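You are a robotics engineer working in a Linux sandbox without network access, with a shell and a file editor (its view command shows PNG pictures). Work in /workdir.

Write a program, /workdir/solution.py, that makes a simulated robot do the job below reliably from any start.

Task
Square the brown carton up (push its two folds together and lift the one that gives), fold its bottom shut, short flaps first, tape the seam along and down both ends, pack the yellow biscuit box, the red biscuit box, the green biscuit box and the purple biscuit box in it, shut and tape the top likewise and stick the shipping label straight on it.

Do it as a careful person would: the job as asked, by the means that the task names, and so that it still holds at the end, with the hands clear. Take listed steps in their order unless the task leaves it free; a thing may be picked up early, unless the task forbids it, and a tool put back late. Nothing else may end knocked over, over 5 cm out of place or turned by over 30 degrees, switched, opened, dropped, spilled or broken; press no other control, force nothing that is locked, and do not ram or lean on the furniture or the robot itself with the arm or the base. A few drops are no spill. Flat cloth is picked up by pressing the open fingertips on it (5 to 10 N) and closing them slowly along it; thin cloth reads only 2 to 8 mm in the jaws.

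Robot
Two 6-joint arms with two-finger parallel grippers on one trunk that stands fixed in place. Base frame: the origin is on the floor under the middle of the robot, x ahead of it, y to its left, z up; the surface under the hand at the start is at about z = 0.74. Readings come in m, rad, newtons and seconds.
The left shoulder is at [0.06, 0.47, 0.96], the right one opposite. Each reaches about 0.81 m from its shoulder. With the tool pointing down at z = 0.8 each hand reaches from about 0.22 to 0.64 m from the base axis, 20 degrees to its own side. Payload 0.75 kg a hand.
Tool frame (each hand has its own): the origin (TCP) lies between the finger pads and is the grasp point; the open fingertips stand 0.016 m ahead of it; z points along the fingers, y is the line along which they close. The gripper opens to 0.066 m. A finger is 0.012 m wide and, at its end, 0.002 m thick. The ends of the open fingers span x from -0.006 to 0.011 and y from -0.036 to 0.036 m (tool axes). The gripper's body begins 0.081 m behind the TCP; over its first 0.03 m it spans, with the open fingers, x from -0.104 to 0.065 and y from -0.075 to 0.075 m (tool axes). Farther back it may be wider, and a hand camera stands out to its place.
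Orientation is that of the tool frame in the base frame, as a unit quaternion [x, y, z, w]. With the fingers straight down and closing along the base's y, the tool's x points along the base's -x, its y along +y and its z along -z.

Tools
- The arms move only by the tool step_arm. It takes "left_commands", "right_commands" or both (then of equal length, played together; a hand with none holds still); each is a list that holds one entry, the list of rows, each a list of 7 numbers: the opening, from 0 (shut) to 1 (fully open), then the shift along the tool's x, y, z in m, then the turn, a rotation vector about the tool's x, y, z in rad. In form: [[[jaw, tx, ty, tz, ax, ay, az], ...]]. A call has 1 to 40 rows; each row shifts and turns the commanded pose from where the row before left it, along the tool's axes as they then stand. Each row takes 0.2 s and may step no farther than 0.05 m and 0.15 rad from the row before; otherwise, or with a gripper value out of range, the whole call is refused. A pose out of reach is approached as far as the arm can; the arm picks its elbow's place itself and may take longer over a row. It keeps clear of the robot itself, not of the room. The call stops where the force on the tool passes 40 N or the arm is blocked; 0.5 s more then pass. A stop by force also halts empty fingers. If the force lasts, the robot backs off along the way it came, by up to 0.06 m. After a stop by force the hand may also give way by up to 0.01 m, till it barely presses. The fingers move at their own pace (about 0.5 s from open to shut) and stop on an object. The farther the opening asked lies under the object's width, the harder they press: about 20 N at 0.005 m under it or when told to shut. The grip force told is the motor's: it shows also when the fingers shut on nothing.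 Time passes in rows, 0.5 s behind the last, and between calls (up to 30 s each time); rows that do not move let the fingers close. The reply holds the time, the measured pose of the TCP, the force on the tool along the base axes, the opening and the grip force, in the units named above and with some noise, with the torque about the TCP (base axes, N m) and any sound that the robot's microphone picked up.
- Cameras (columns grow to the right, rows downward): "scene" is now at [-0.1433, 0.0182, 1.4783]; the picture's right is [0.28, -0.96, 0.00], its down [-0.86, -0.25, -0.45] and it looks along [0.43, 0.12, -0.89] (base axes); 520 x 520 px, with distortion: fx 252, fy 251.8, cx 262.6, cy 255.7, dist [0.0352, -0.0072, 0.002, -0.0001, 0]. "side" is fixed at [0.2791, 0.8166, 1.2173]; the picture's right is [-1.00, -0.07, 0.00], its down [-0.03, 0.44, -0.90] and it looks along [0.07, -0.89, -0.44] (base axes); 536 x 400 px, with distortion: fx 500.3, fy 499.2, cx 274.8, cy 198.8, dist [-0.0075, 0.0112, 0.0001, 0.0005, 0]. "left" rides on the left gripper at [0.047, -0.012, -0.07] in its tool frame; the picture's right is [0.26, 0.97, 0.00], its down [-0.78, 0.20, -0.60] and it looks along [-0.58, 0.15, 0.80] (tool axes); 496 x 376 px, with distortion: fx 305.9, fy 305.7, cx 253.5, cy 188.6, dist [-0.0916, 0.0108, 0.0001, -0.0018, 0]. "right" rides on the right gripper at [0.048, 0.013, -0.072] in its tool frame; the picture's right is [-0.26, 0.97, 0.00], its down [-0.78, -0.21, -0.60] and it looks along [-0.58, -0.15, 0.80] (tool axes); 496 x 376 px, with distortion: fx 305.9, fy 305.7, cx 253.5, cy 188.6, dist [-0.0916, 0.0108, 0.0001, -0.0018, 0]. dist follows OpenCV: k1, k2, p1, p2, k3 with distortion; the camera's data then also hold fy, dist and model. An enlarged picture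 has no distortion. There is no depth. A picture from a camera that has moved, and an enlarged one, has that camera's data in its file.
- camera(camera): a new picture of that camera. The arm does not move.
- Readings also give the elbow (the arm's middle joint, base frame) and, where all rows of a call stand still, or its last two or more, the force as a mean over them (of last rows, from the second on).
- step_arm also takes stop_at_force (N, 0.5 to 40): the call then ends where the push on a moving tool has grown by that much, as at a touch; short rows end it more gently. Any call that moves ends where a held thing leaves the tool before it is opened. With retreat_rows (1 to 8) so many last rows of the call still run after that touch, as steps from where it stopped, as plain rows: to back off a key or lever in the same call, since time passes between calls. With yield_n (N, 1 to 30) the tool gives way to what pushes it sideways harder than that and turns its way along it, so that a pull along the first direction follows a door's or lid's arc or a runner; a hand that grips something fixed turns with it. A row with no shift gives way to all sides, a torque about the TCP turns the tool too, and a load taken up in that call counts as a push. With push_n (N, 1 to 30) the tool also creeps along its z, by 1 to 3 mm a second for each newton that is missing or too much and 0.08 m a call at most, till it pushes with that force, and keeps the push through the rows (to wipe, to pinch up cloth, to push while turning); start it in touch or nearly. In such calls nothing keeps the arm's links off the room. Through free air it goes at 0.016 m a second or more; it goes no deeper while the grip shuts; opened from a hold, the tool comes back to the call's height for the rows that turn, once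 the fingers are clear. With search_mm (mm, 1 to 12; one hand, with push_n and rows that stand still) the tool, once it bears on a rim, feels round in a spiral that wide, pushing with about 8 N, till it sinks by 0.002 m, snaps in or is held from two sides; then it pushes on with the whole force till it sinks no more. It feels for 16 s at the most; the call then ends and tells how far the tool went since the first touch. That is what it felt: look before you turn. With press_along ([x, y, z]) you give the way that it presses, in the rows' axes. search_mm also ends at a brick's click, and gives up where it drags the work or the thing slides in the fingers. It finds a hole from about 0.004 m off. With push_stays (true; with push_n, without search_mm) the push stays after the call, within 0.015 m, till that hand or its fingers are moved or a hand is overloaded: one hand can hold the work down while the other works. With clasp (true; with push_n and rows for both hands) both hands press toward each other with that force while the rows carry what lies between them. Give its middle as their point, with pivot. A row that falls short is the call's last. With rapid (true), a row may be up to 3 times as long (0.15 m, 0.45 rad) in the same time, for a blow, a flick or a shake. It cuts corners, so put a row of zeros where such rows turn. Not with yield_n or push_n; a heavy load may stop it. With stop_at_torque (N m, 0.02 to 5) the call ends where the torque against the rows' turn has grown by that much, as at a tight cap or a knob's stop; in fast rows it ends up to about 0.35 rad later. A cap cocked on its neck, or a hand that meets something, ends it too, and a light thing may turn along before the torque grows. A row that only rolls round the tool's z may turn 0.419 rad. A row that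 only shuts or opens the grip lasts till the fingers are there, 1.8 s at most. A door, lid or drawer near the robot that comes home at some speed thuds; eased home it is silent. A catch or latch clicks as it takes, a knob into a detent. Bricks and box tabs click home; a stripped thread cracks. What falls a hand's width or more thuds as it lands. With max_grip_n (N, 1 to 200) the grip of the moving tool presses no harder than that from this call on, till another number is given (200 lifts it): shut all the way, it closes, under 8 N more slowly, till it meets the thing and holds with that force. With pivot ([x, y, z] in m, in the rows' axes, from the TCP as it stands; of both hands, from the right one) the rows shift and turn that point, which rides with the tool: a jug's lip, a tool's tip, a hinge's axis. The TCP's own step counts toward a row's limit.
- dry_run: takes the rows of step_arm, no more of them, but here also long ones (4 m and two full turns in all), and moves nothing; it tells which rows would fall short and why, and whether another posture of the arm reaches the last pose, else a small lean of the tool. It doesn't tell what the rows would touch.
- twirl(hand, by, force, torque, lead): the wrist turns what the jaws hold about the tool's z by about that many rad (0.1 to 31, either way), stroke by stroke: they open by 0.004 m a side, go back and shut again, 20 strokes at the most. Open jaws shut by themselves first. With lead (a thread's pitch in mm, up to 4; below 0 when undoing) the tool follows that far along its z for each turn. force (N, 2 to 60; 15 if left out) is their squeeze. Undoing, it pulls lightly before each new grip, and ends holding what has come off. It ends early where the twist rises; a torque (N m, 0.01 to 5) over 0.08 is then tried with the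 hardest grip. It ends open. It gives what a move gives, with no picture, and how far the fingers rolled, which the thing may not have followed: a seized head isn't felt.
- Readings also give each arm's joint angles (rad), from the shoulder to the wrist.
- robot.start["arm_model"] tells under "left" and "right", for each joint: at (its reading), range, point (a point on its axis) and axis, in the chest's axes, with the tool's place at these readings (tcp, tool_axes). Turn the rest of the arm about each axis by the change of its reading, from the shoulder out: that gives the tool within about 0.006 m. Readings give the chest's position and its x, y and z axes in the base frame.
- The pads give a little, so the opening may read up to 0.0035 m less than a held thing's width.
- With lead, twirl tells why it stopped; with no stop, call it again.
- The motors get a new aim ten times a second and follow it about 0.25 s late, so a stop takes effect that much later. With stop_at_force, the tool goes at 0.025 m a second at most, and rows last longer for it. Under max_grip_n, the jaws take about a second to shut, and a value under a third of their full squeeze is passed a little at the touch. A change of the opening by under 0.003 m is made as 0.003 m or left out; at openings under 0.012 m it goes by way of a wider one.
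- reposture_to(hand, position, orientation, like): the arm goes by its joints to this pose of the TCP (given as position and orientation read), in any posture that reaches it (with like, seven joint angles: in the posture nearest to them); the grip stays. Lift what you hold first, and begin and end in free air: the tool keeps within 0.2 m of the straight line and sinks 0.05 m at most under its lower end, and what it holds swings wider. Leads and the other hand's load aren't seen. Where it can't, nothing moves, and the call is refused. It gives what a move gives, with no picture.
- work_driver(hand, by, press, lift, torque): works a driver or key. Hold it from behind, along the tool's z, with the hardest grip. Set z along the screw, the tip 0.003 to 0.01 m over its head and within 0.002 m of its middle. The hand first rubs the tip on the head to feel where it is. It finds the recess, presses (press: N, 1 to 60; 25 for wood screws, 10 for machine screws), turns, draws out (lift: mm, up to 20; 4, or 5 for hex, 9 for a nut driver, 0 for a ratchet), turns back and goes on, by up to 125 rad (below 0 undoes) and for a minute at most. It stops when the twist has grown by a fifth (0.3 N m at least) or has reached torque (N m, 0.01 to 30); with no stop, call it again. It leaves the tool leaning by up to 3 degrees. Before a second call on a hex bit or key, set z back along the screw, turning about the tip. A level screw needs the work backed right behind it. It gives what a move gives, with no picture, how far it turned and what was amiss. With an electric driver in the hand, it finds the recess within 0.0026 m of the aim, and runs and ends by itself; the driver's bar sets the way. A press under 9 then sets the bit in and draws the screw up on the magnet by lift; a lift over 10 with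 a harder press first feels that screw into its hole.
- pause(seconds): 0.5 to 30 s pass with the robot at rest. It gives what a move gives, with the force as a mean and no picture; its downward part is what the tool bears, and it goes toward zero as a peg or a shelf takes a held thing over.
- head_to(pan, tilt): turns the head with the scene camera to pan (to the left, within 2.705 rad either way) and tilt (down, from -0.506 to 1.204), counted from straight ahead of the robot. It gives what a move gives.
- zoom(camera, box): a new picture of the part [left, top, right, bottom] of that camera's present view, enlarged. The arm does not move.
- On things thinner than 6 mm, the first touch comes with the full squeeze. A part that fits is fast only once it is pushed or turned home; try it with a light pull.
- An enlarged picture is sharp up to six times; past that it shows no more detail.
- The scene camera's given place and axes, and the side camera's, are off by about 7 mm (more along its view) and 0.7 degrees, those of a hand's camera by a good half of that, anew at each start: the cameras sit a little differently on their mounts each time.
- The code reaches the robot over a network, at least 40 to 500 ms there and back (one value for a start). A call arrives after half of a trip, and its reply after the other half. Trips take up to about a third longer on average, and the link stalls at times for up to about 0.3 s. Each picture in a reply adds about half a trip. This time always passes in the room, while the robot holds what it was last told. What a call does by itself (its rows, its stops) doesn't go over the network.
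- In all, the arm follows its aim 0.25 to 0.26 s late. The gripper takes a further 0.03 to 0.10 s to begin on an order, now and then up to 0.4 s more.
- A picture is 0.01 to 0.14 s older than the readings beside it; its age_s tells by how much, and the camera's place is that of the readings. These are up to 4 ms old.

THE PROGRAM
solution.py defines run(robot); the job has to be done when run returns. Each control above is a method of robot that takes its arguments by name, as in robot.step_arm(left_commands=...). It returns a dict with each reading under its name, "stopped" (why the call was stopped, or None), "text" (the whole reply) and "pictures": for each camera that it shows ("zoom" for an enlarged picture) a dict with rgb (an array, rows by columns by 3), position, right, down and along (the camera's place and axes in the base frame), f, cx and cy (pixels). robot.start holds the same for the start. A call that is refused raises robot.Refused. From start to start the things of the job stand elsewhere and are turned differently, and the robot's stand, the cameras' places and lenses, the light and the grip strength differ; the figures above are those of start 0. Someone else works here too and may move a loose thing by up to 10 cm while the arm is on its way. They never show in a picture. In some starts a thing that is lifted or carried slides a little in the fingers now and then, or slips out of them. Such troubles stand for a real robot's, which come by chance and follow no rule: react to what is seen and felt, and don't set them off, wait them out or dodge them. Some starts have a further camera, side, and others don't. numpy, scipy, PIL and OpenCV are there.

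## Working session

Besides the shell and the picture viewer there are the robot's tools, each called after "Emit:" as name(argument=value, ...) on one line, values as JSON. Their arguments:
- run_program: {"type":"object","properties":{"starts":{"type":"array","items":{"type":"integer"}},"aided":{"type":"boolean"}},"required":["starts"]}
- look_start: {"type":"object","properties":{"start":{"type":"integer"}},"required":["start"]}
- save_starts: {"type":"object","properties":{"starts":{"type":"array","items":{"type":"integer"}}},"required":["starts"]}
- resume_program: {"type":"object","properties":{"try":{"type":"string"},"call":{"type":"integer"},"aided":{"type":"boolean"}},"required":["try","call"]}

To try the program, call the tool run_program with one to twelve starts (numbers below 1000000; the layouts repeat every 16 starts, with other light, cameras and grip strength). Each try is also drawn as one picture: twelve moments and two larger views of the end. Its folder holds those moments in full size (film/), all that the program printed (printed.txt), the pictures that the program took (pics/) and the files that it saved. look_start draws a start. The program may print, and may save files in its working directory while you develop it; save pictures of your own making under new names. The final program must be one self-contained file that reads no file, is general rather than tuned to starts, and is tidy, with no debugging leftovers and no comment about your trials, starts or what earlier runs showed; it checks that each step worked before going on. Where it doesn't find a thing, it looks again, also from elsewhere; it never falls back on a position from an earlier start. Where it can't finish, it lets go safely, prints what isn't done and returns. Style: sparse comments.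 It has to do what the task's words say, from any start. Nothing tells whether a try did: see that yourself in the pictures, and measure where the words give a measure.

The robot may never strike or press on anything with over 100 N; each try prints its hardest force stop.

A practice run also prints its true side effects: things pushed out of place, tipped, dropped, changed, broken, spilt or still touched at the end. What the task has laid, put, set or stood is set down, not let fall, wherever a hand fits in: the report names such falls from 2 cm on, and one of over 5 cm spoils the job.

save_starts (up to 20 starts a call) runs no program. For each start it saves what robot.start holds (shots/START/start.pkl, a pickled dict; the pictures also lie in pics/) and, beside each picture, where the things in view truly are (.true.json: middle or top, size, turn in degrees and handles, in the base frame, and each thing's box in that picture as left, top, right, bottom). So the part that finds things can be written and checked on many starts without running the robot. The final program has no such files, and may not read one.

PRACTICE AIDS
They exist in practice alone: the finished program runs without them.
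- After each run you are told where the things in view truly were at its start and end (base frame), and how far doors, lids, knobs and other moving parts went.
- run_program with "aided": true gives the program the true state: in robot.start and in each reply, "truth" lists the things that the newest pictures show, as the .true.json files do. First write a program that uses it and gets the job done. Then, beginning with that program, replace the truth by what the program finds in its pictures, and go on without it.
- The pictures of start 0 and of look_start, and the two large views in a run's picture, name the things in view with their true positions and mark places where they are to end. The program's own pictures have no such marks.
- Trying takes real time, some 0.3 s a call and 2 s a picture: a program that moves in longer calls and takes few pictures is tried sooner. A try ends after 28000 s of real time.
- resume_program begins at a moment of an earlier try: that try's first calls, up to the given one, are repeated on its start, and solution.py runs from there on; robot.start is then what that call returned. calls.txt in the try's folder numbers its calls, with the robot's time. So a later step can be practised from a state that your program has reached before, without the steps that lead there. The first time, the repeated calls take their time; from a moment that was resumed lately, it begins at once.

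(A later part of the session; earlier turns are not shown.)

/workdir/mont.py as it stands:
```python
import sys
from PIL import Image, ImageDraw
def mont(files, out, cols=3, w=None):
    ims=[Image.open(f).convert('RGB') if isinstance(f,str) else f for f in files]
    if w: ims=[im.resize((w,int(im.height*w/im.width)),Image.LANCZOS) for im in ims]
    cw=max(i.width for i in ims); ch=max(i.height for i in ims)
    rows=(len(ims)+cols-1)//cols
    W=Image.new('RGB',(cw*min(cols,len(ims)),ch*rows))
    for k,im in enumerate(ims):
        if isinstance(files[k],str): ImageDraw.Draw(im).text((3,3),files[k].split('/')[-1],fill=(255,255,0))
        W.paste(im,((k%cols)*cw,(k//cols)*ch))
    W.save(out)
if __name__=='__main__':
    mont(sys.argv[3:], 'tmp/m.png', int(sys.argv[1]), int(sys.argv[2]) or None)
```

View /workdir/tmp/m.png

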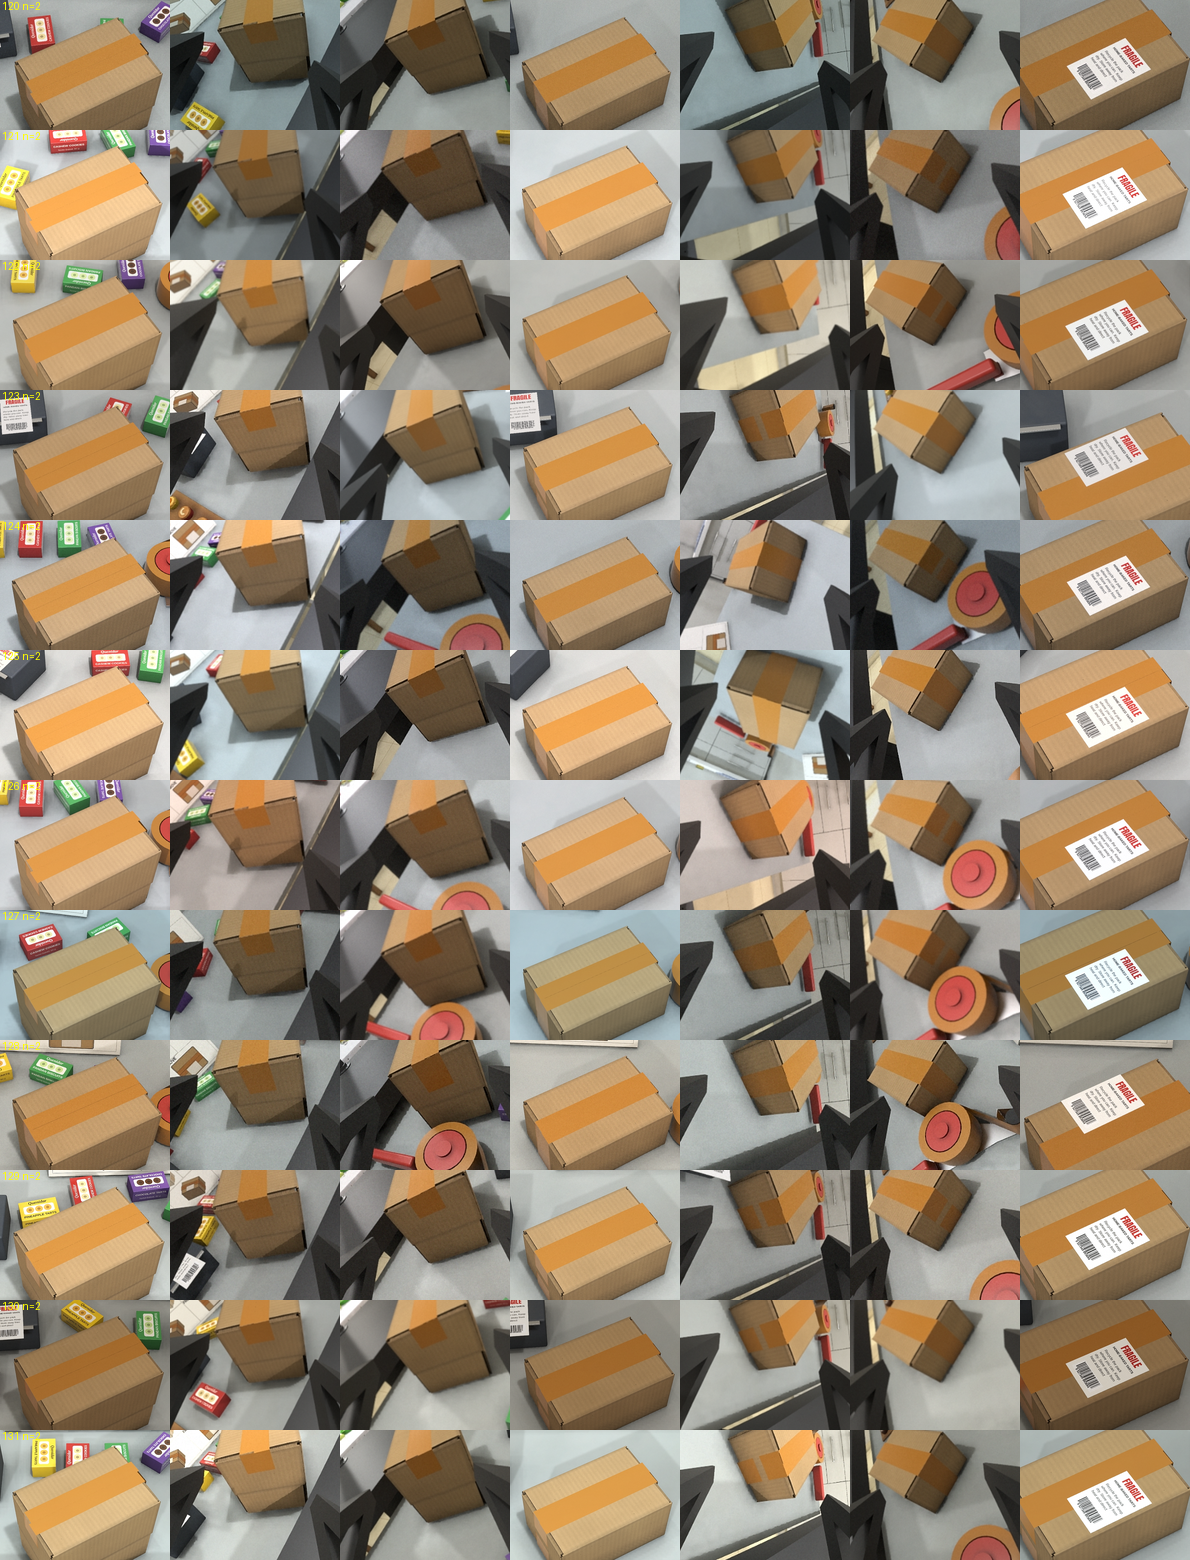

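```bash
cd /workdir && ls runs | grep '^141' && ls runs/141_start128 && cat runs/141_start128/printed.txt
```

```text
141_start120
141_start121
141_start122
141_start123
141_start124
141_start125
141_start126
141_start127
141_start128
141_start129
141_start130
141_start131
calls.txt
film
film.png
pics
printed.txt
solution.py
While taping the top: the tape does not hold the flaps.
Done.
```

```bash
cd /workdir && for s in 123 128 124 126; do ls runs/141_start$s/pics | sort -n | tail -1; cat runs/141_start$s/printed.txt; done; python3 mont.py 2 600 $(for s in 123 128 124 126; do echo runs/141_start$s/pics/$(ls runs/141_start$s/pics | grep png | sort -n | tail -1); done)
```

```text
884_zoom.png
While squaring the carton: the purple box has been moved.
Done.
1162_zoom.png
While taping the top: the tape does not hold the flaps.
Done.
925_zoom.png
While packing the boxes: the yellow box has been moved.
While packing the boxes: the left hand fell short.
While packing the boxes: stopped in row 7 (left hand): the held thing left the tool; the commanded pose is now the measured one.
Done.
903_zoom.png
While packing the boxes: stopped in row 7 (right hand): the held thing left the tool; the commanded pose is now the measured one.
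While packing the boxes: the purple box has been moved.
While packing the boxes: the purple box is not in the right hand.
Done.
```

View /workdir/tmp/m.png

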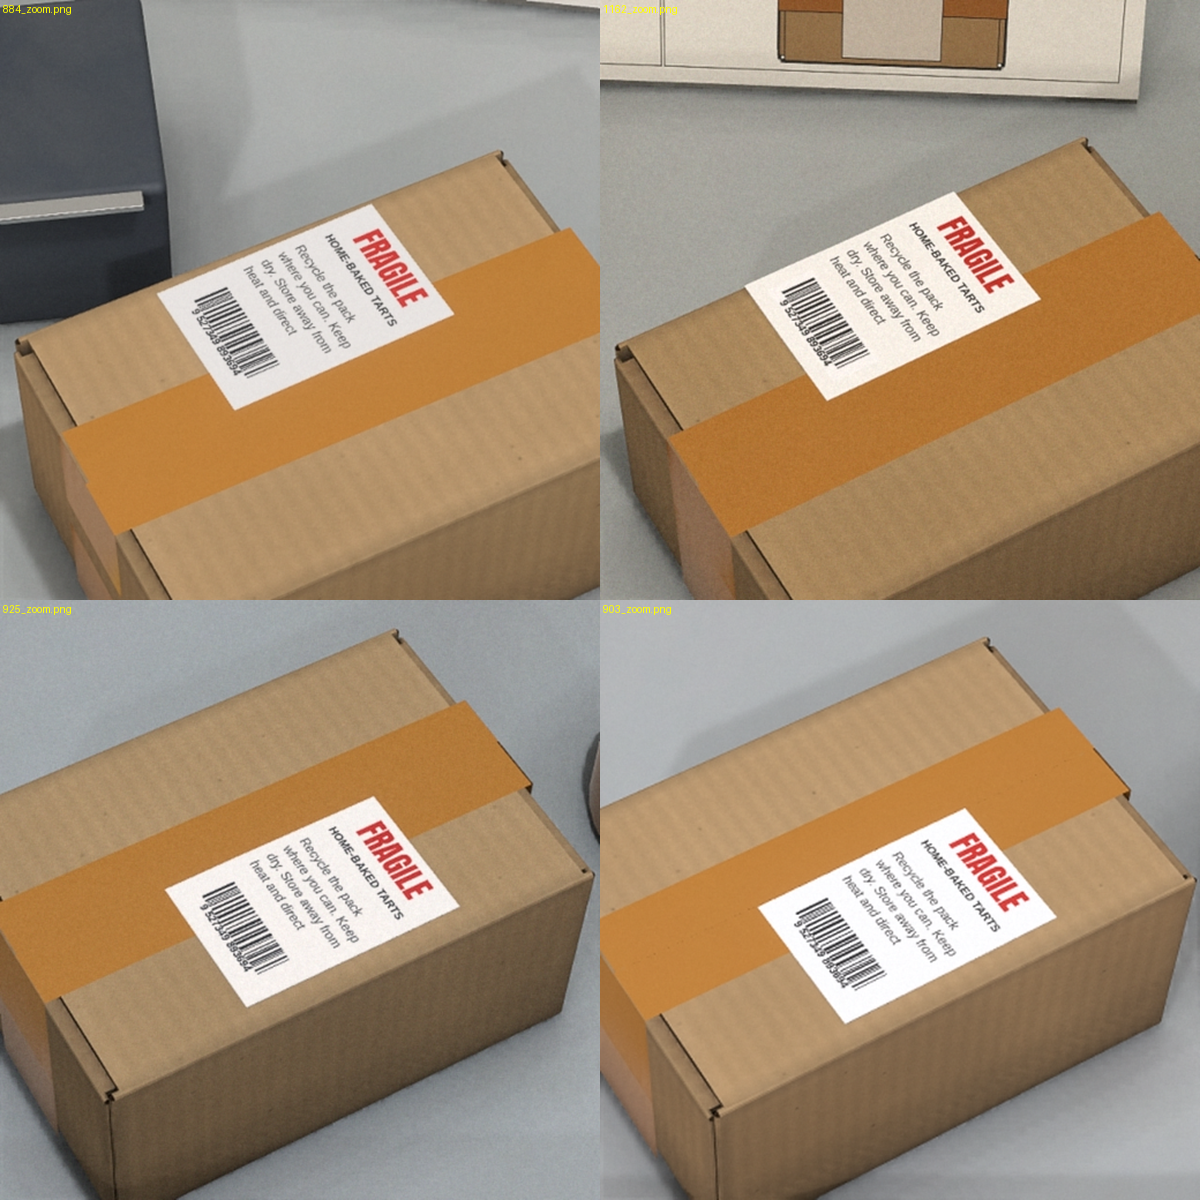

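View /workdir/runs/141_start128/film.png

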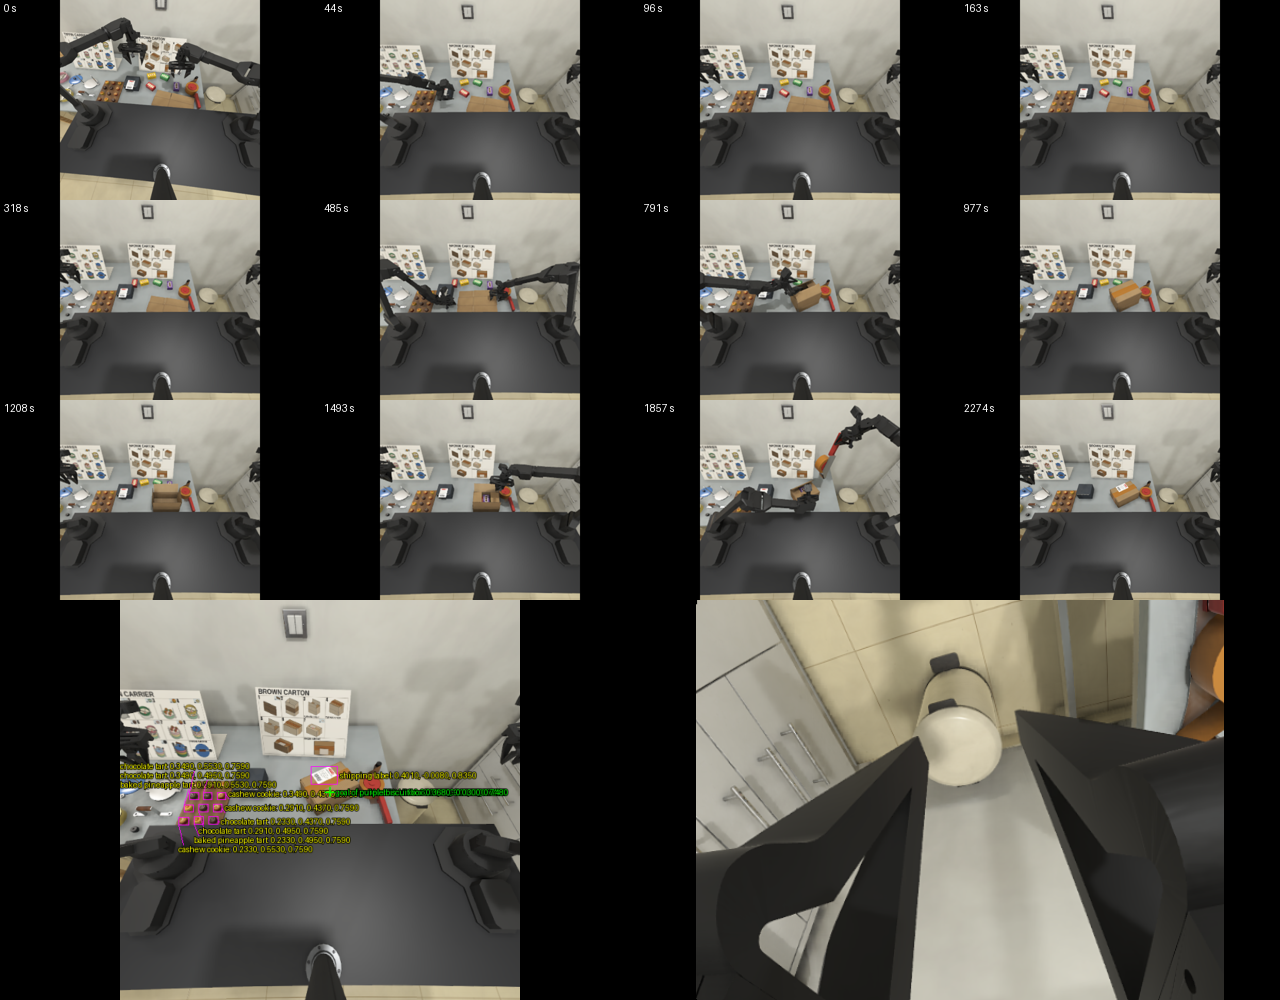

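```bash
cd /workdir && grep -n "label" solution.py | head -80
```

```text
1:"""Squares a carton up, shuts and tapes its bottom, packs four biscuit boxes, shuts and tapes its top and labels it."""
1125:    def label(self):
1130:        label = self.seen["feeder"][0]
1131:        self.rig.room["label"] = part(label.T, -0.012 * Z, [*LABEL[:2], 0.024])
1132:        self.rig.room["feeder"] = part(label.T, [0.038, 0, -0.038], [0.118, 0.118, 0.074])
1133:        return label.T
1144:    def loose_label(self, L, shift, yaw, tilt=0.01):
1145:        """The label near L, given the doubts about its place, turn and tilt."""
1150:        return moved(*self.find("label", lambda *p: [Block(moved(*p), LABEL, "white")], guess, doubt, 0.11, lambda _: [guess], 0.35))
1948:        """Pinch the label's free end and lift it off the feeder."""
1956:        rig.room.pop("label", None)
1959:        self.label_yaw = yaw
1964:    def lay_label(self, goal, yaw, slope, roll):
1965:        """Lower the label about its far end, pin that down with the right hand and let go."""
1985:                seen = self.sight.loose_label(hanging(goal, droop, clear), 0.004, 4, 4)
1994:        self.label_yaw = None
2028:        self.packed, self.top, self.stack, self.needed, self.label_yaw = set(), None, 0.038, [], None
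2051:        self.sight.label()
2070:        finders = {name: partial(self.sight.biscuit, name) for name in BISCUITS} | {"gun": self.find_gun, "feeder": self.sight.label}
2088:                if hand == "left" and self.label_yaw is not None:
2424:    def stick_label(self):
2432:            job.perform(Job.lay_label, [(place(C, side), yaw, slope, -roll * np.sign(yaw)) for side, slope, roll in ways])
2442:        if self.label_yaw is not None and not self.sight.on_feeder():
2443:            lay(self, self.label_yaw)
2445:            L = self.sight.label()
2449:            if abs(wrap(yaw_of(self.sight.loose_label(goal, 0.008, 8)) - yaw_of(goal))) > 8:
2450:                raise Failed("the label is stuck on crookedly")
2452:        raise Failed("the label is not on the carton")
2459:        "folding the top": Job.fold, "taping the top": Job.tape, "sticking the label on": Job.stick_label}
```

```bash
cd /workdir && grep -n "^def \|^class \|^    def " solution.py | awk -F: '{printf "%s:%s  ", $1, $2} END {print ""}' | sed 's/(.*\?):  /  /' | head -c 9000; echo; ls runs/141_start128/pics | tail -30
```

```text
29:class Failed(Exception)  33:def unit(v)  38:def turn(axis, deg)  42:def rotation(vector)  46:def wrap(deg, period=360.0)  50:def steps(first, last, step)  54:def ranked(cost, *options)  58:def frame(R=None, p=(0, 0, 0))  66:def inv(T)  70:def at(T, p)  74:def shifted(T, d)  78:def sin(deg)  82:def cos(deg)  86:def flat(x, y, z, yaw)  90:def yaw_of(T)  94:def place_of(T)  98:def rotvec(R)  102:def aim(z, y)  109:def tip_at(p, R, side=0.0)  114:def blend(A, B, s)  130:def postures(hand, T)  148:def joints_for(hand, T, near)  154:def pose_for(hand, q, faults=None)  164:def yielding(hand, q, force)  170:def slack(q)  174:def between(A, B, step=0.02, swing=0.1)  180:def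 margin(hand, path, q)  192:def best_posture(hand, path)  198:class Arm  201:    def __init__(self, hand)  205:    def rebase(self, pose, q, told=None)  209:    def command(self, T, q=None, push=None)  222:    def learn(self, measured, retry)  236:class Rig  241:    def __init__(self, robot)  250:    def told(self, hand)  253:    def pose(self, hand)  257:    def tip(self, hand)  260:    def goal(self, hand)  263:    def lag(self, hand)  266:    def step(self, **commands)  270:    def listen(self)  275:    def pause(self, seconds)  278:    def keep_awake(self)  284:    def joints(self, hand)  287:    def opening(self, hand)  290:    def check_grip(self, hand, what, least, most)  294:    def move(self, left=None, right=None, speed=0.2, spin=0.65, jaw=None, push=None, rest=0)  316:    def play(self, steps, pushes)  332:    def go(self, hand, path=None, **options)  338:    def enter(self, hand, path)  348:    def travel(self, hand, end)  365:    def bend_wrist(self, hand, pitch)  375:    def parked(self, hand)  378:    def park(self, *hands)  383:    def rate(self, value, what)  386:    def fits(self, block)  390:    def blocks(self, hand)  395:    def halted(self, hands)  400:    def rebase(self, *hands)  405:    def settle(self, *hands, within=0.0012, tries=3)  415:    def feel(self, *hands)  425:    def place(self, left=None, right=None, within=0.0012, **options)  431:def grid(lo, hi, step=0.012)  437:def finger_corners(s)  450:def hand_points(T, jaw)  455:class Block  458:    def __init__(self, T, size, colour=None, drum=False)  462:    def bounds(self)  466:    def meets(self, lo, hi)  469:    def gap(self, P)  474:    def points(self)  477:    def hit(self, eye, rays)  488:    def edges(self, eye, step)  513:def forearm(hand, q)  518:def gap(P, blocks, table=True, most=0.045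)  523:def sweep(hand, a, b)  538:def free_way(hand, start, end, shape, blocks, spare=0.03)  540:    def clearance(q)  543:    def exits(q)  573:class Rehearsal(Rig)  576:    def __init__(self, rig, floor)  583:    def rate(self, value, what)  588:    def clear(self, P, what, spare, deck)  599:    def fits(self, block)  603:    def play(self, steps, pushes)  621:    def check_command(self, hand, lead=0.0)  627:    def inspect(self, hand)  639:    def travel(self, hand, end)  643:    def pose(self, hand)  646:    def listen(self)  649:    def pause(self, seconds)  652:    def feel(self, *hands)  655:    def check_grip(self, hand, what, least, most)  664:class View  667:    def __init__(self, pic, fix=np.eye(4), grey=128.0)  675:    def project(self, P)  685:    def rays(self, uv)  689:    def holds(self, uv)  692:    def sample(self, uv)  695:    def likeness(self, rgb, colour)  711:    def cast(self, blocks, uv)  718:    def outline(self, parts, screens)  740:    def steps(self, uv, normal, colours, reach)  759:def edge_points(parts, owner, place)  764:def fit(views, model, guess, doubt, screens=())  793:def part(T, middle, size, colour=None, drum=False)  797:def motion(pivot, *step)  803:def carried(T, parts)  807:def carton_parts(K, angle, bottom, top)  838:def lying_frame(F, angle)  843:def lying_parts(x, y, yaw, angle, bottom=OPEN)  848:def standing_parts(C, angle=90, flaps=OPEN)  854:def gun_parts(G)  860:def gun_blocks(G)  865:def feeder_parts(x, y, yaw)  871:def board_parts(x, y, yaw)  875:def open_fingers(T)  879:def table_grey(rgb)  884:def plane(z)  888:class Sight  891:    def __init__(self, rig)  897:    def zoom(self, P, size)  905:    def overview(self)  908:    def screens(self, *but)  913:    def align_head(self)  926:    def unhidden(self, view, P, *but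)  932:    def spots(self, name, view, colours, z, size, yaws=(0,), count=3)  948:    def find(self, name, model, guess, doubt, size, elsewhere, good=0.55, variants=lambda x  983:    def glance(self, hand, P, toward=-Z, within=40)  991:    def peer(self, P)  996:    def confirm(self, name, within=0.006)  1006:    def has_become(self, parts, expected=False)  1016:    def between_fingers(self, hand, box)  1027:    def carton(self, model, guess, doubt, z, elsewhere=None, **options)  1038:    def unsquared(self, F, angle=None)  1050:    def lying(self, F, angle, bottom=OPEN, doubt=10)  1055:    def standing(self, C, *flaps)  1062:    def biscuit(self, name, floor=TABLE)  1079:    def gun(self)  1091:    def held_gun(self, grip, swings=(0,))  1104:    def untaped(self, C)  1119:    def contents(self, C)  1125:    def label(self)  1135:    def whiteness(self, T, length, width)  1141:    def on_feeder(self)  1144:    def loose_label(self, L, shift, yaw, tilt=0.01)  1152:    def surroundings(self)  1166:    def shoot(self, hand, q)  1171:    def snap(self, hand)  1174:    def hand_view(self, hand, shot, faults=None)  1179:    def lookouts(self, hand, target, count=12, toward=-Z, within=66)  1194:    def align_hand(self, hand, shots, things, middle)  1231:class Foresight(Sight)  1234:    def __init__(self, rig, sight)  1237:    def find(self, name, model, guess, *how, **options)  1241:    def held_gun(self, grip, swings=(0,))  1244:    def between_fingers(self, hand, box)  1247:    def whiteness(self, T, length, width)  1250:    def has_become(self, parts, expected=False)  1253:    def untaped(self, C)  1256:    def confirm(self, name, within=0)  1277:def leaning(outward, forward=0.0)  1282:def inward(s, pitch)  1287:def upright(R)  1291:def gun_grip(swing)  1296:def carrying(lean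)  1300:def gun_at(C, H, y, z, lean, x=0.0)  1310:def body(C, flaps=0.0)  1315:def squeeze(T, force)  1320:def above_end(C)  1324:def pincer(pitch, yaw, depth)  1330:def dabber(L, x, z)  1334:def hold(grip)  1340:def descent(T)  1345:def has_room(hand, T, others, spare=0.012)  1350:def grips(box, others, ways, spare=0.012)  1359:def drawing(T, way)  1365:def can_draw(hand, T, way, others)  1372:def touches(box, others)  1382:class Moves  1385:    def __init__(self, rig, sight)  1389:    def trial(self, floor)  1395:    def rating(self, step, choice, floor=0.0)  1404:    def choose(self, step, choices)  1418:    def plan(self, step, choices)  1427:    def perform(self, step, choices)  1430:    def both(self, pose, *steps, **options)  1434:    def enter_both(self, pose, *steps)  1438:    def jaws(self, width, rest=1)  1441:    def pinch_both(self)  1446:    def lift_off(self, hand)  1450:    def drag(self, F, goal, x, bulge)  1484:    def square(self, F, start, travel, x, forward)  1567:    def stand(self, K, C, pitch=41)  1599:    def flare(self, C, start)  1625:    def short_flaps(self, C)  1652:    def long_flaps(self, C, bent, middle, goal, far=86, rest=45)  1687:    def press_shut(self, C, pitch=35, yaw=0)  1699:    def gun_way(self, G, steps=((0, 8), (10, 7), (20, 5), (30, 4), (40, 2), (50, 1)))  1704:    def take_gun(self, G)  1725:    def swing_gun(self)  1737:    def short_of_swing(self)  1740:    def return_gun(self, G)  1755:    def hold_aside(self, C, pitch=36, yaw=55, roll=0)  1766:    def grip_on_gun(self, grip, swings=(0,))  1772:    def roll(self, C, H, *steps, **options)  1775:    def poise(self, C, *steps, **options)  1783:    def roll_to(self, C, H, y, z, lean, x, height)  1790:    def tack(self, C)  1798:    def strip(self, C)  1835:    def slide(self,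 C, goal, pitch=9)  1852:    def lay_down(self, C, x, pitch, spare)  1876:    def pick(self, name, hand, grip)  1893:    def put_down(self, hand, T)  1905:    def draw_box(self, name, hand, T, way)  1922:    def put_in(self, hand, C, ys, floor, lean)  1947:    def peel(self, L, pitch, yaw)  1964:    def lay_label(self, goal, yaw, slope, roll)  2009:def apart(A, B)  2014:def taping_places(C, xs=(), ys=steps(-0.075, 0.015, 0.015), yaws=(30, 24, 36))  2022:class Job(Moves)  2025:    def __init__(self, rig, sight)  2030:    def prepare(self)  2049:    def survey(self)  2057:    def look(self, C=None, *flaps)  2061:    def find_gun(self)  2068:    def watch(self)  2078:    def recover(self)  2106:    def around(self, *but)  2109:    def ways_to_take(self, name, kinds)  2113:    def make_room(self, *work)  2129:    def set_aside(self, name, fixed, needed)  2155:    def free_box(self, name)  2178:    def square_up(self)  2214:    def stand_up(self, bottom, places, then=None)  2232:    def bottom_up(self)  2236:    def fold(self)  2268:    def shift(self, D)  2273:    def tape(self)  2283:    def tape_her
916_zoom.json
916_zoom.png
922_zoom.json
922_zoom.png
927_zoom.json
927_zoom.png
928_zoom.json
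928_zoom.png
930_zoom.json
930_zoom.png
932_zoom.json
932_zoom.png
937_zoom.json
937_zoom.png
943_zoom.json
943_zoom.png
949_zoom.json
949_zoom.png
953_zoom.json
953_zoom.png
960_zoom.json
960_zoom.png
966_zoom.json
966_zoom.png
972_zoom.json
972_zoom.png
988_zoom.json
988_zoom.png
989_zoom.json
989_zoom.png
```

```bash
cd /workdir && sed -n 1,28p solution.py && sed -n 1125,1151p solution.py && sed -n 1945,2008p solution.py && sed -n 2420,2484p solution.py && sed -n 1389,1429p solution.py && sed -n 1004,1015p solution.py
```

```text
"""Squares a carton up, shuts and tapes its bottom, packs four biscuit boxes, shuts and tapes its top and labels it."""
import copy
import math
import time
from contextlib import suppress
from functools import cache, cached_property, partial
from itertools import islice, product
from math import acos, atan2, degrees, hypot, pi

import cv2
import numpy as np
from scipy.optimize import least_squares
from scipy.spatial.transform import Rotation as Rot

TABLE = 0.74
TIP = 0.016
HANDS = ("left", "right")
SIGNS = (("left", 1), ("right", -1))
OTHER = {"left": "right", "right": "left"}
X, Y, Z = np.eye(3)
IDENTITY = np.eye(4)
# The carton: half its inner length and width, the height of its walls and of its flaps.
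LONG, WIDE, WALL, FLAP = 0.1, 0.067, 0.091, 0.068
BISCUITS = ("yellow", "red", "green", "purple")
BOX = np.array([0.08, 0.05, 0.033])
ROLLER = np.array([0.2345, -0.0335, 0])


    def label(self):
        def elsewhere(view):
            return self.spots("feeder", view, ["white"], LABEL_TOP, LABEL[:2], range(-45, 46, 5), 4)

        self.find("feeder", feeder_parts, self.last.get("feeder"), (0.006, 0.006, 5), 0.12, elsewhere)
        label = self.seen["feeder"][0]
        self.rig.room["label"] = part(label.T, -0.012 * Z, [*LABEL[:2], 0.024])
        self.rig.room["feeder"] = part(label.T, [0.038, 0, -0.038], [0.118, 0.118, 0.074])
        return label.T

    def whiteness(self, T, length, width):
        """How much of a patch about T is white."""
        view = self.zoom(T[:3, 3], 0.14)
        P = [[[x, y, 0] for x in steps(-length / 2, length / 2, 0.004)] for y in steps(-width / 2, width / 2, 0.004)]
        return view.likeness(view.sample(view.project(at(T, P))), "white").mean()

    def on_feeder(self):
        return self.whiteness(self.seen["feeder"][0].T @ flat(0.02, 0, 0, 0), 0.04, 0.05) > 0.3

    def loose_label(self, L, shift, yaw, tilt=0.01):
        """The label near L, given the doubts about its place, turn and tilt."""
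        def moved(x, y, yaw, roll, slope):
            return motion(at(L, -0.033 * X), x, y, 0, 0, 0, yaw) @ L @ motion(-0.033 * X, 0, 0, 0, roll, slope, 0)

        doubt, guess = (shift, shift, yaw, tilt, tilt), [0] * 5
        return moved(*self.find("label", lambda *p: [Block(moved(*p), LABEL, "white")], guess, doubt, 0.11, lambda _: [guess], 0.35))

        rig.go(hand, shaft(ys[-1])[::-1], speed=0.1)

    def peel(self, L, pitch, yaw):
        """Pinch the label's free end and lift it off the feeder."""
        rig = self.rig
        way = [L @ flat(-0.033 - back, 0, up, 0) @ pincer(pitch, yaw, depth) for back, up, depth in
               ((0, 0.005, -0.035), (0, 0.005, 0), (0.01, 0.022, 0), (0.03, 0.07, 0))]
        rig.go("left", jaw=0.45)
        rig.room["shut carton"] = rig.room["carton"]
        rig.enter("left", way)
        self.sight.confirm("feeder")
        rig.room.pop("label", None)
        rig.settle("left")
        rig.go("left", way[1], speed=0.05, rest=1)
        self.label_yaw = yaw
        rig.go("left", jaw=0, rest=2)
        rig.go("left", way[2:], speed=0.035, rest=1)
        del rig.room["shut carton"]

    def lay_label(self, goal, yaw, slope, roll):
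        """Lower the label about its far end, pin that down with the right hand and let go."""
        rig, aimed, clear = self.rig, goal, 0.015 + 0.03 * abs(sin(roll))

        def hanging(T, rise, up):
            return T @ frame(turn(X, roll) @ turn(Y, rise), [0.045, 0, up]) @ frame(None, [-0.045, 0, 0])

        def pinch(rise, up=0.0, back=0.0):
            T = hanging(aimed, rise, up) @ frame(turn(Y, slope - rise), [-0.033, 0, 0]) @ pincer(0, yaw, 0)
            return shifted(T, -back * unit(T[:3, 2] * [1, 1, 0]))

        def far_end(L):
            """Where it will lie; its width steers it more than its length."""
            return flat(*at(L, 0.045 * X)[:2], 0, yaw_of(L) + 0.75 * wrap(yaw_of(L @ frame(turn(Z, 90))) - 90 - yaw_of(L)))

        droop = slope + 7
        rig.rate(body(self.C, 0.003).gap(hand_points(pinch(7), 0)) / 0.005, "left hand and carton")
        rig.enter("left", [pinch(droop, clear), pinch(7), pinch(7, 0.06, 0.09)])
        for gain in (1, 0.6):
            rig.place(left=pinch(droop, clear))
            try:
                seen = self.sight.loose_label(hanging(goal, droop, clear), 0.004, 4, 4)
            except Failed:
                if self.sight.on_feeder():
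                    raise
                break
            aimed = blend(aimed, far_end(goal) @ inv(far_end(seen)) @ aimed, gain)
        rig.go("right", jaw=0.45)
        rig.enter("right", [dabber(goal, 0.06, 0.06), dabber(goal, 0.028, 0)])
        rig.place(left=pinch(droop, clear))
        self.label_yaw = None
        rig.go("left", [pinch(rise) for rise in np.linspace(droop, 7, 5)], speed=0.03, rest=1)
        rig.place(right=dabber(goal, 0.028, 0.015), speed=0.1)
        rig.go("right", dabber(goal, 0.028, 0), speed=0.03, push=-6 * Z, rest=2)
        rig.go("left", pinch(7, 0.003), jaw=0.15, rest=1)
        rig.go("left", pinch(7, 0.006, 0.03), speed=0.03, rest=1)
        rig.go("left", pinch(7, 0.06, 0.09), speed=0.1)
        self.rig.park("left")
        for along in (0.0, -0.03):
            rig.go("right", shifted(rig.goal("right"), 0.012 * Z), speed=0.05, push=np.zeros(3))
            rig.place(right=dabber(goal, along, 0.012), speed=0.06, within=0.002)
            rig.go("right", dabber(goal, along, 0), speed=0.03, push=-6 * Z, rest=2)
        rig.go("right", shifted(rig.goal("right"), 0.05 * Z), speed=0.05, push=np.zeros(3))


                    raise Failed(f"the {name} box is out of reach")
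                self.shift(D)
        raise Failed("the boxes do not stay in the carton")

    def stick_label(self):
        def stick(job, pitch, yaw):
            job.peel(L, pitch, yaw)
            lay(job, yaw)

        def lay(job, yaw):
            C = job.look(None, SHUT)
            ways = ranked(lambda side, slope, roll: 5 * side + slope + 2 * roll, (-1, 1), (25, 32, 39), (0, 7, 14, 21) if yaw else (0,))
            job.perform(Job.lay_label, [(place(C, side), yaw, slope, -roll * np.sign(yaw)) for side, slope, roll in ways])
            job.rig.park()

        def place(C, side):
            return C @ flat(0.033 * side, 0, 0.003, -90)

        def stuck():
            C = self.look(None, SHUT)
            return [place(C, side) for side in (-1, 1) if self.sight.whiteness(place(C, side), *LABEL[:2]) > 0.25]

        if self.label_yaw is not None and not self.sight.on_feeder():
            lay(self, self.label_yaw)
        elif not stuck():
            L = self.sight.label()
            self.perform(stick, ranked(lambda pitch, yaw: abs(pitch - 30) + abs(yaw), (30, 24, 36, 42), steps(-60, 30, 15)))
        for goal in stuck()[:1]:
            del self.sight.seen["carton"]
            if abs(wrap(yaw_of(self.sight.loose_label(goal, 0.008, 8)) - yaw_of(goal))) > 8:
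                raise Failed("the label is stuck on crookedly")
            return
        raise Failed("the label is not on the carton")


SLOTS = (0.053,), (-0.016, 0.02, 0.007), (-0.054,), (0.0,)
WORK = {"finding the things": Job.prepare, "squaring the carton": Job.square_up, "standing it bottom up": Job.bottom_up,
        "folding the bottom": Job.fold, "taping the bottom": Job.tape, "tipping it over": Job.tip_over,
        "standing it top up": Job.top_up, "opening it wide": Job.open_wide, "packing the boxes": Job.pack,
        "folding the top": Job.fold, "taping the top": Job.tape, "sticking the label on": Job.stick_label}


def run(robot):
    rig = Rig(robot)
    job = Job(rig, Sight(rig))
    names, work = list(WORK), list(WORK.values())
    packing, mishaps = work.index(Job.pack), (Failed, job.rig.robot.Refused, ValueError, IndexError, KeyError)
    for n in range(len(work)):
        job.next, job.creased = None, False
        for _ in range(5):
            try:
                if 0 < n < packing:
                    job.watch()
                    job.make_room(*work[n:packing if n == 1 else n + 1])
                work[n](job)
                break
            except mishaps as trouble:
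                why = str(trouble)
                print(f"While {names[n]}: {why}.")
                with suppress(*mishaps):
                    job.recover()
        else:
            print(f"Stopped because {why}. Not done: {', '.join(names[n:])}.")
            return
    print("Done.")
    def trial(self, floor):
        trial = copy.copy(self)
        trial.rig = Rehearsal(self.rig, floor)
        trial.sight = Foresight(trial.rig, self.sight)
        return trial

    def rating(self, step, choice, floor=0.0):
        """How much room a step leaves, less something for each box in its way; no lower than floor."""
        trial = self.trial(floor)
        try:
            step(trial, *choice)
        except Failed:
            return floor
        return trial.rig.rating - 0.1 * len(trial.rig.in_the_way)

    def choose(self, step, choices):
        """The choice with the best rating, and that rating; early ones are preferred."""
        best, merit, handicap = None, self.rig.floor, 0.0
        for choice in choices:
            handicap += 0.006 * (merit > 0.2)
            if merit + handicap >= 0.9:
                break
            value = self.rating(step, choice, merit + handicap) - handicap
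            if value > merit + 1e-6:
                best, merit = choice, value
        if best is None:
            raise Failed("the hands have no room for it")
        return best, merit

    def plan(self, step, choices):
        """Choose, but keep to an earlier plan as long as it holds."""
        key = step.__qualname__, len(choices)
        choice, promise = self.plans.get(key, (None, 0))
        least = max(0.4, promise - 0.15, self.rig.floor)
        if not (choice and any(all(map(np.allclose, choice, c)) for c in choices) and self.rating(step, choice, least) > least):
            self.plans[key] = self.choose(step, choices)
        return self.plans[key][0]

    def perform(self, step, choices):
        return step(self, *self.choose(step, choices)[0])

            raise Failed(f"the {name} has been moved")

    def has_become(self, parts, expected=False):
        """Whether the carton, wherever nearby it may be, looks more like these parts than as it was last seen."""
        def best(model, reach):
            return max(fit([view], lambda x, y, yaw: carried(motion(middle, x, y, 0, 0, 0, yaw), model), [*shift, 0], (0.015, 0.015, 8), screens)[1]
                       for shift in product(steps(-reach, reach, 0.04), repeat=2))

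        middle, screens = np.mean([b.T[:3, 3] for b in parts], 0), self.screens("carton")
        view = self.zoom(middle, 0.24)
        return best(parts, 0.02) > 0.6 or best(parts, 0.08) > max(0.4, best(self.seen["carton"], 0.08))
```

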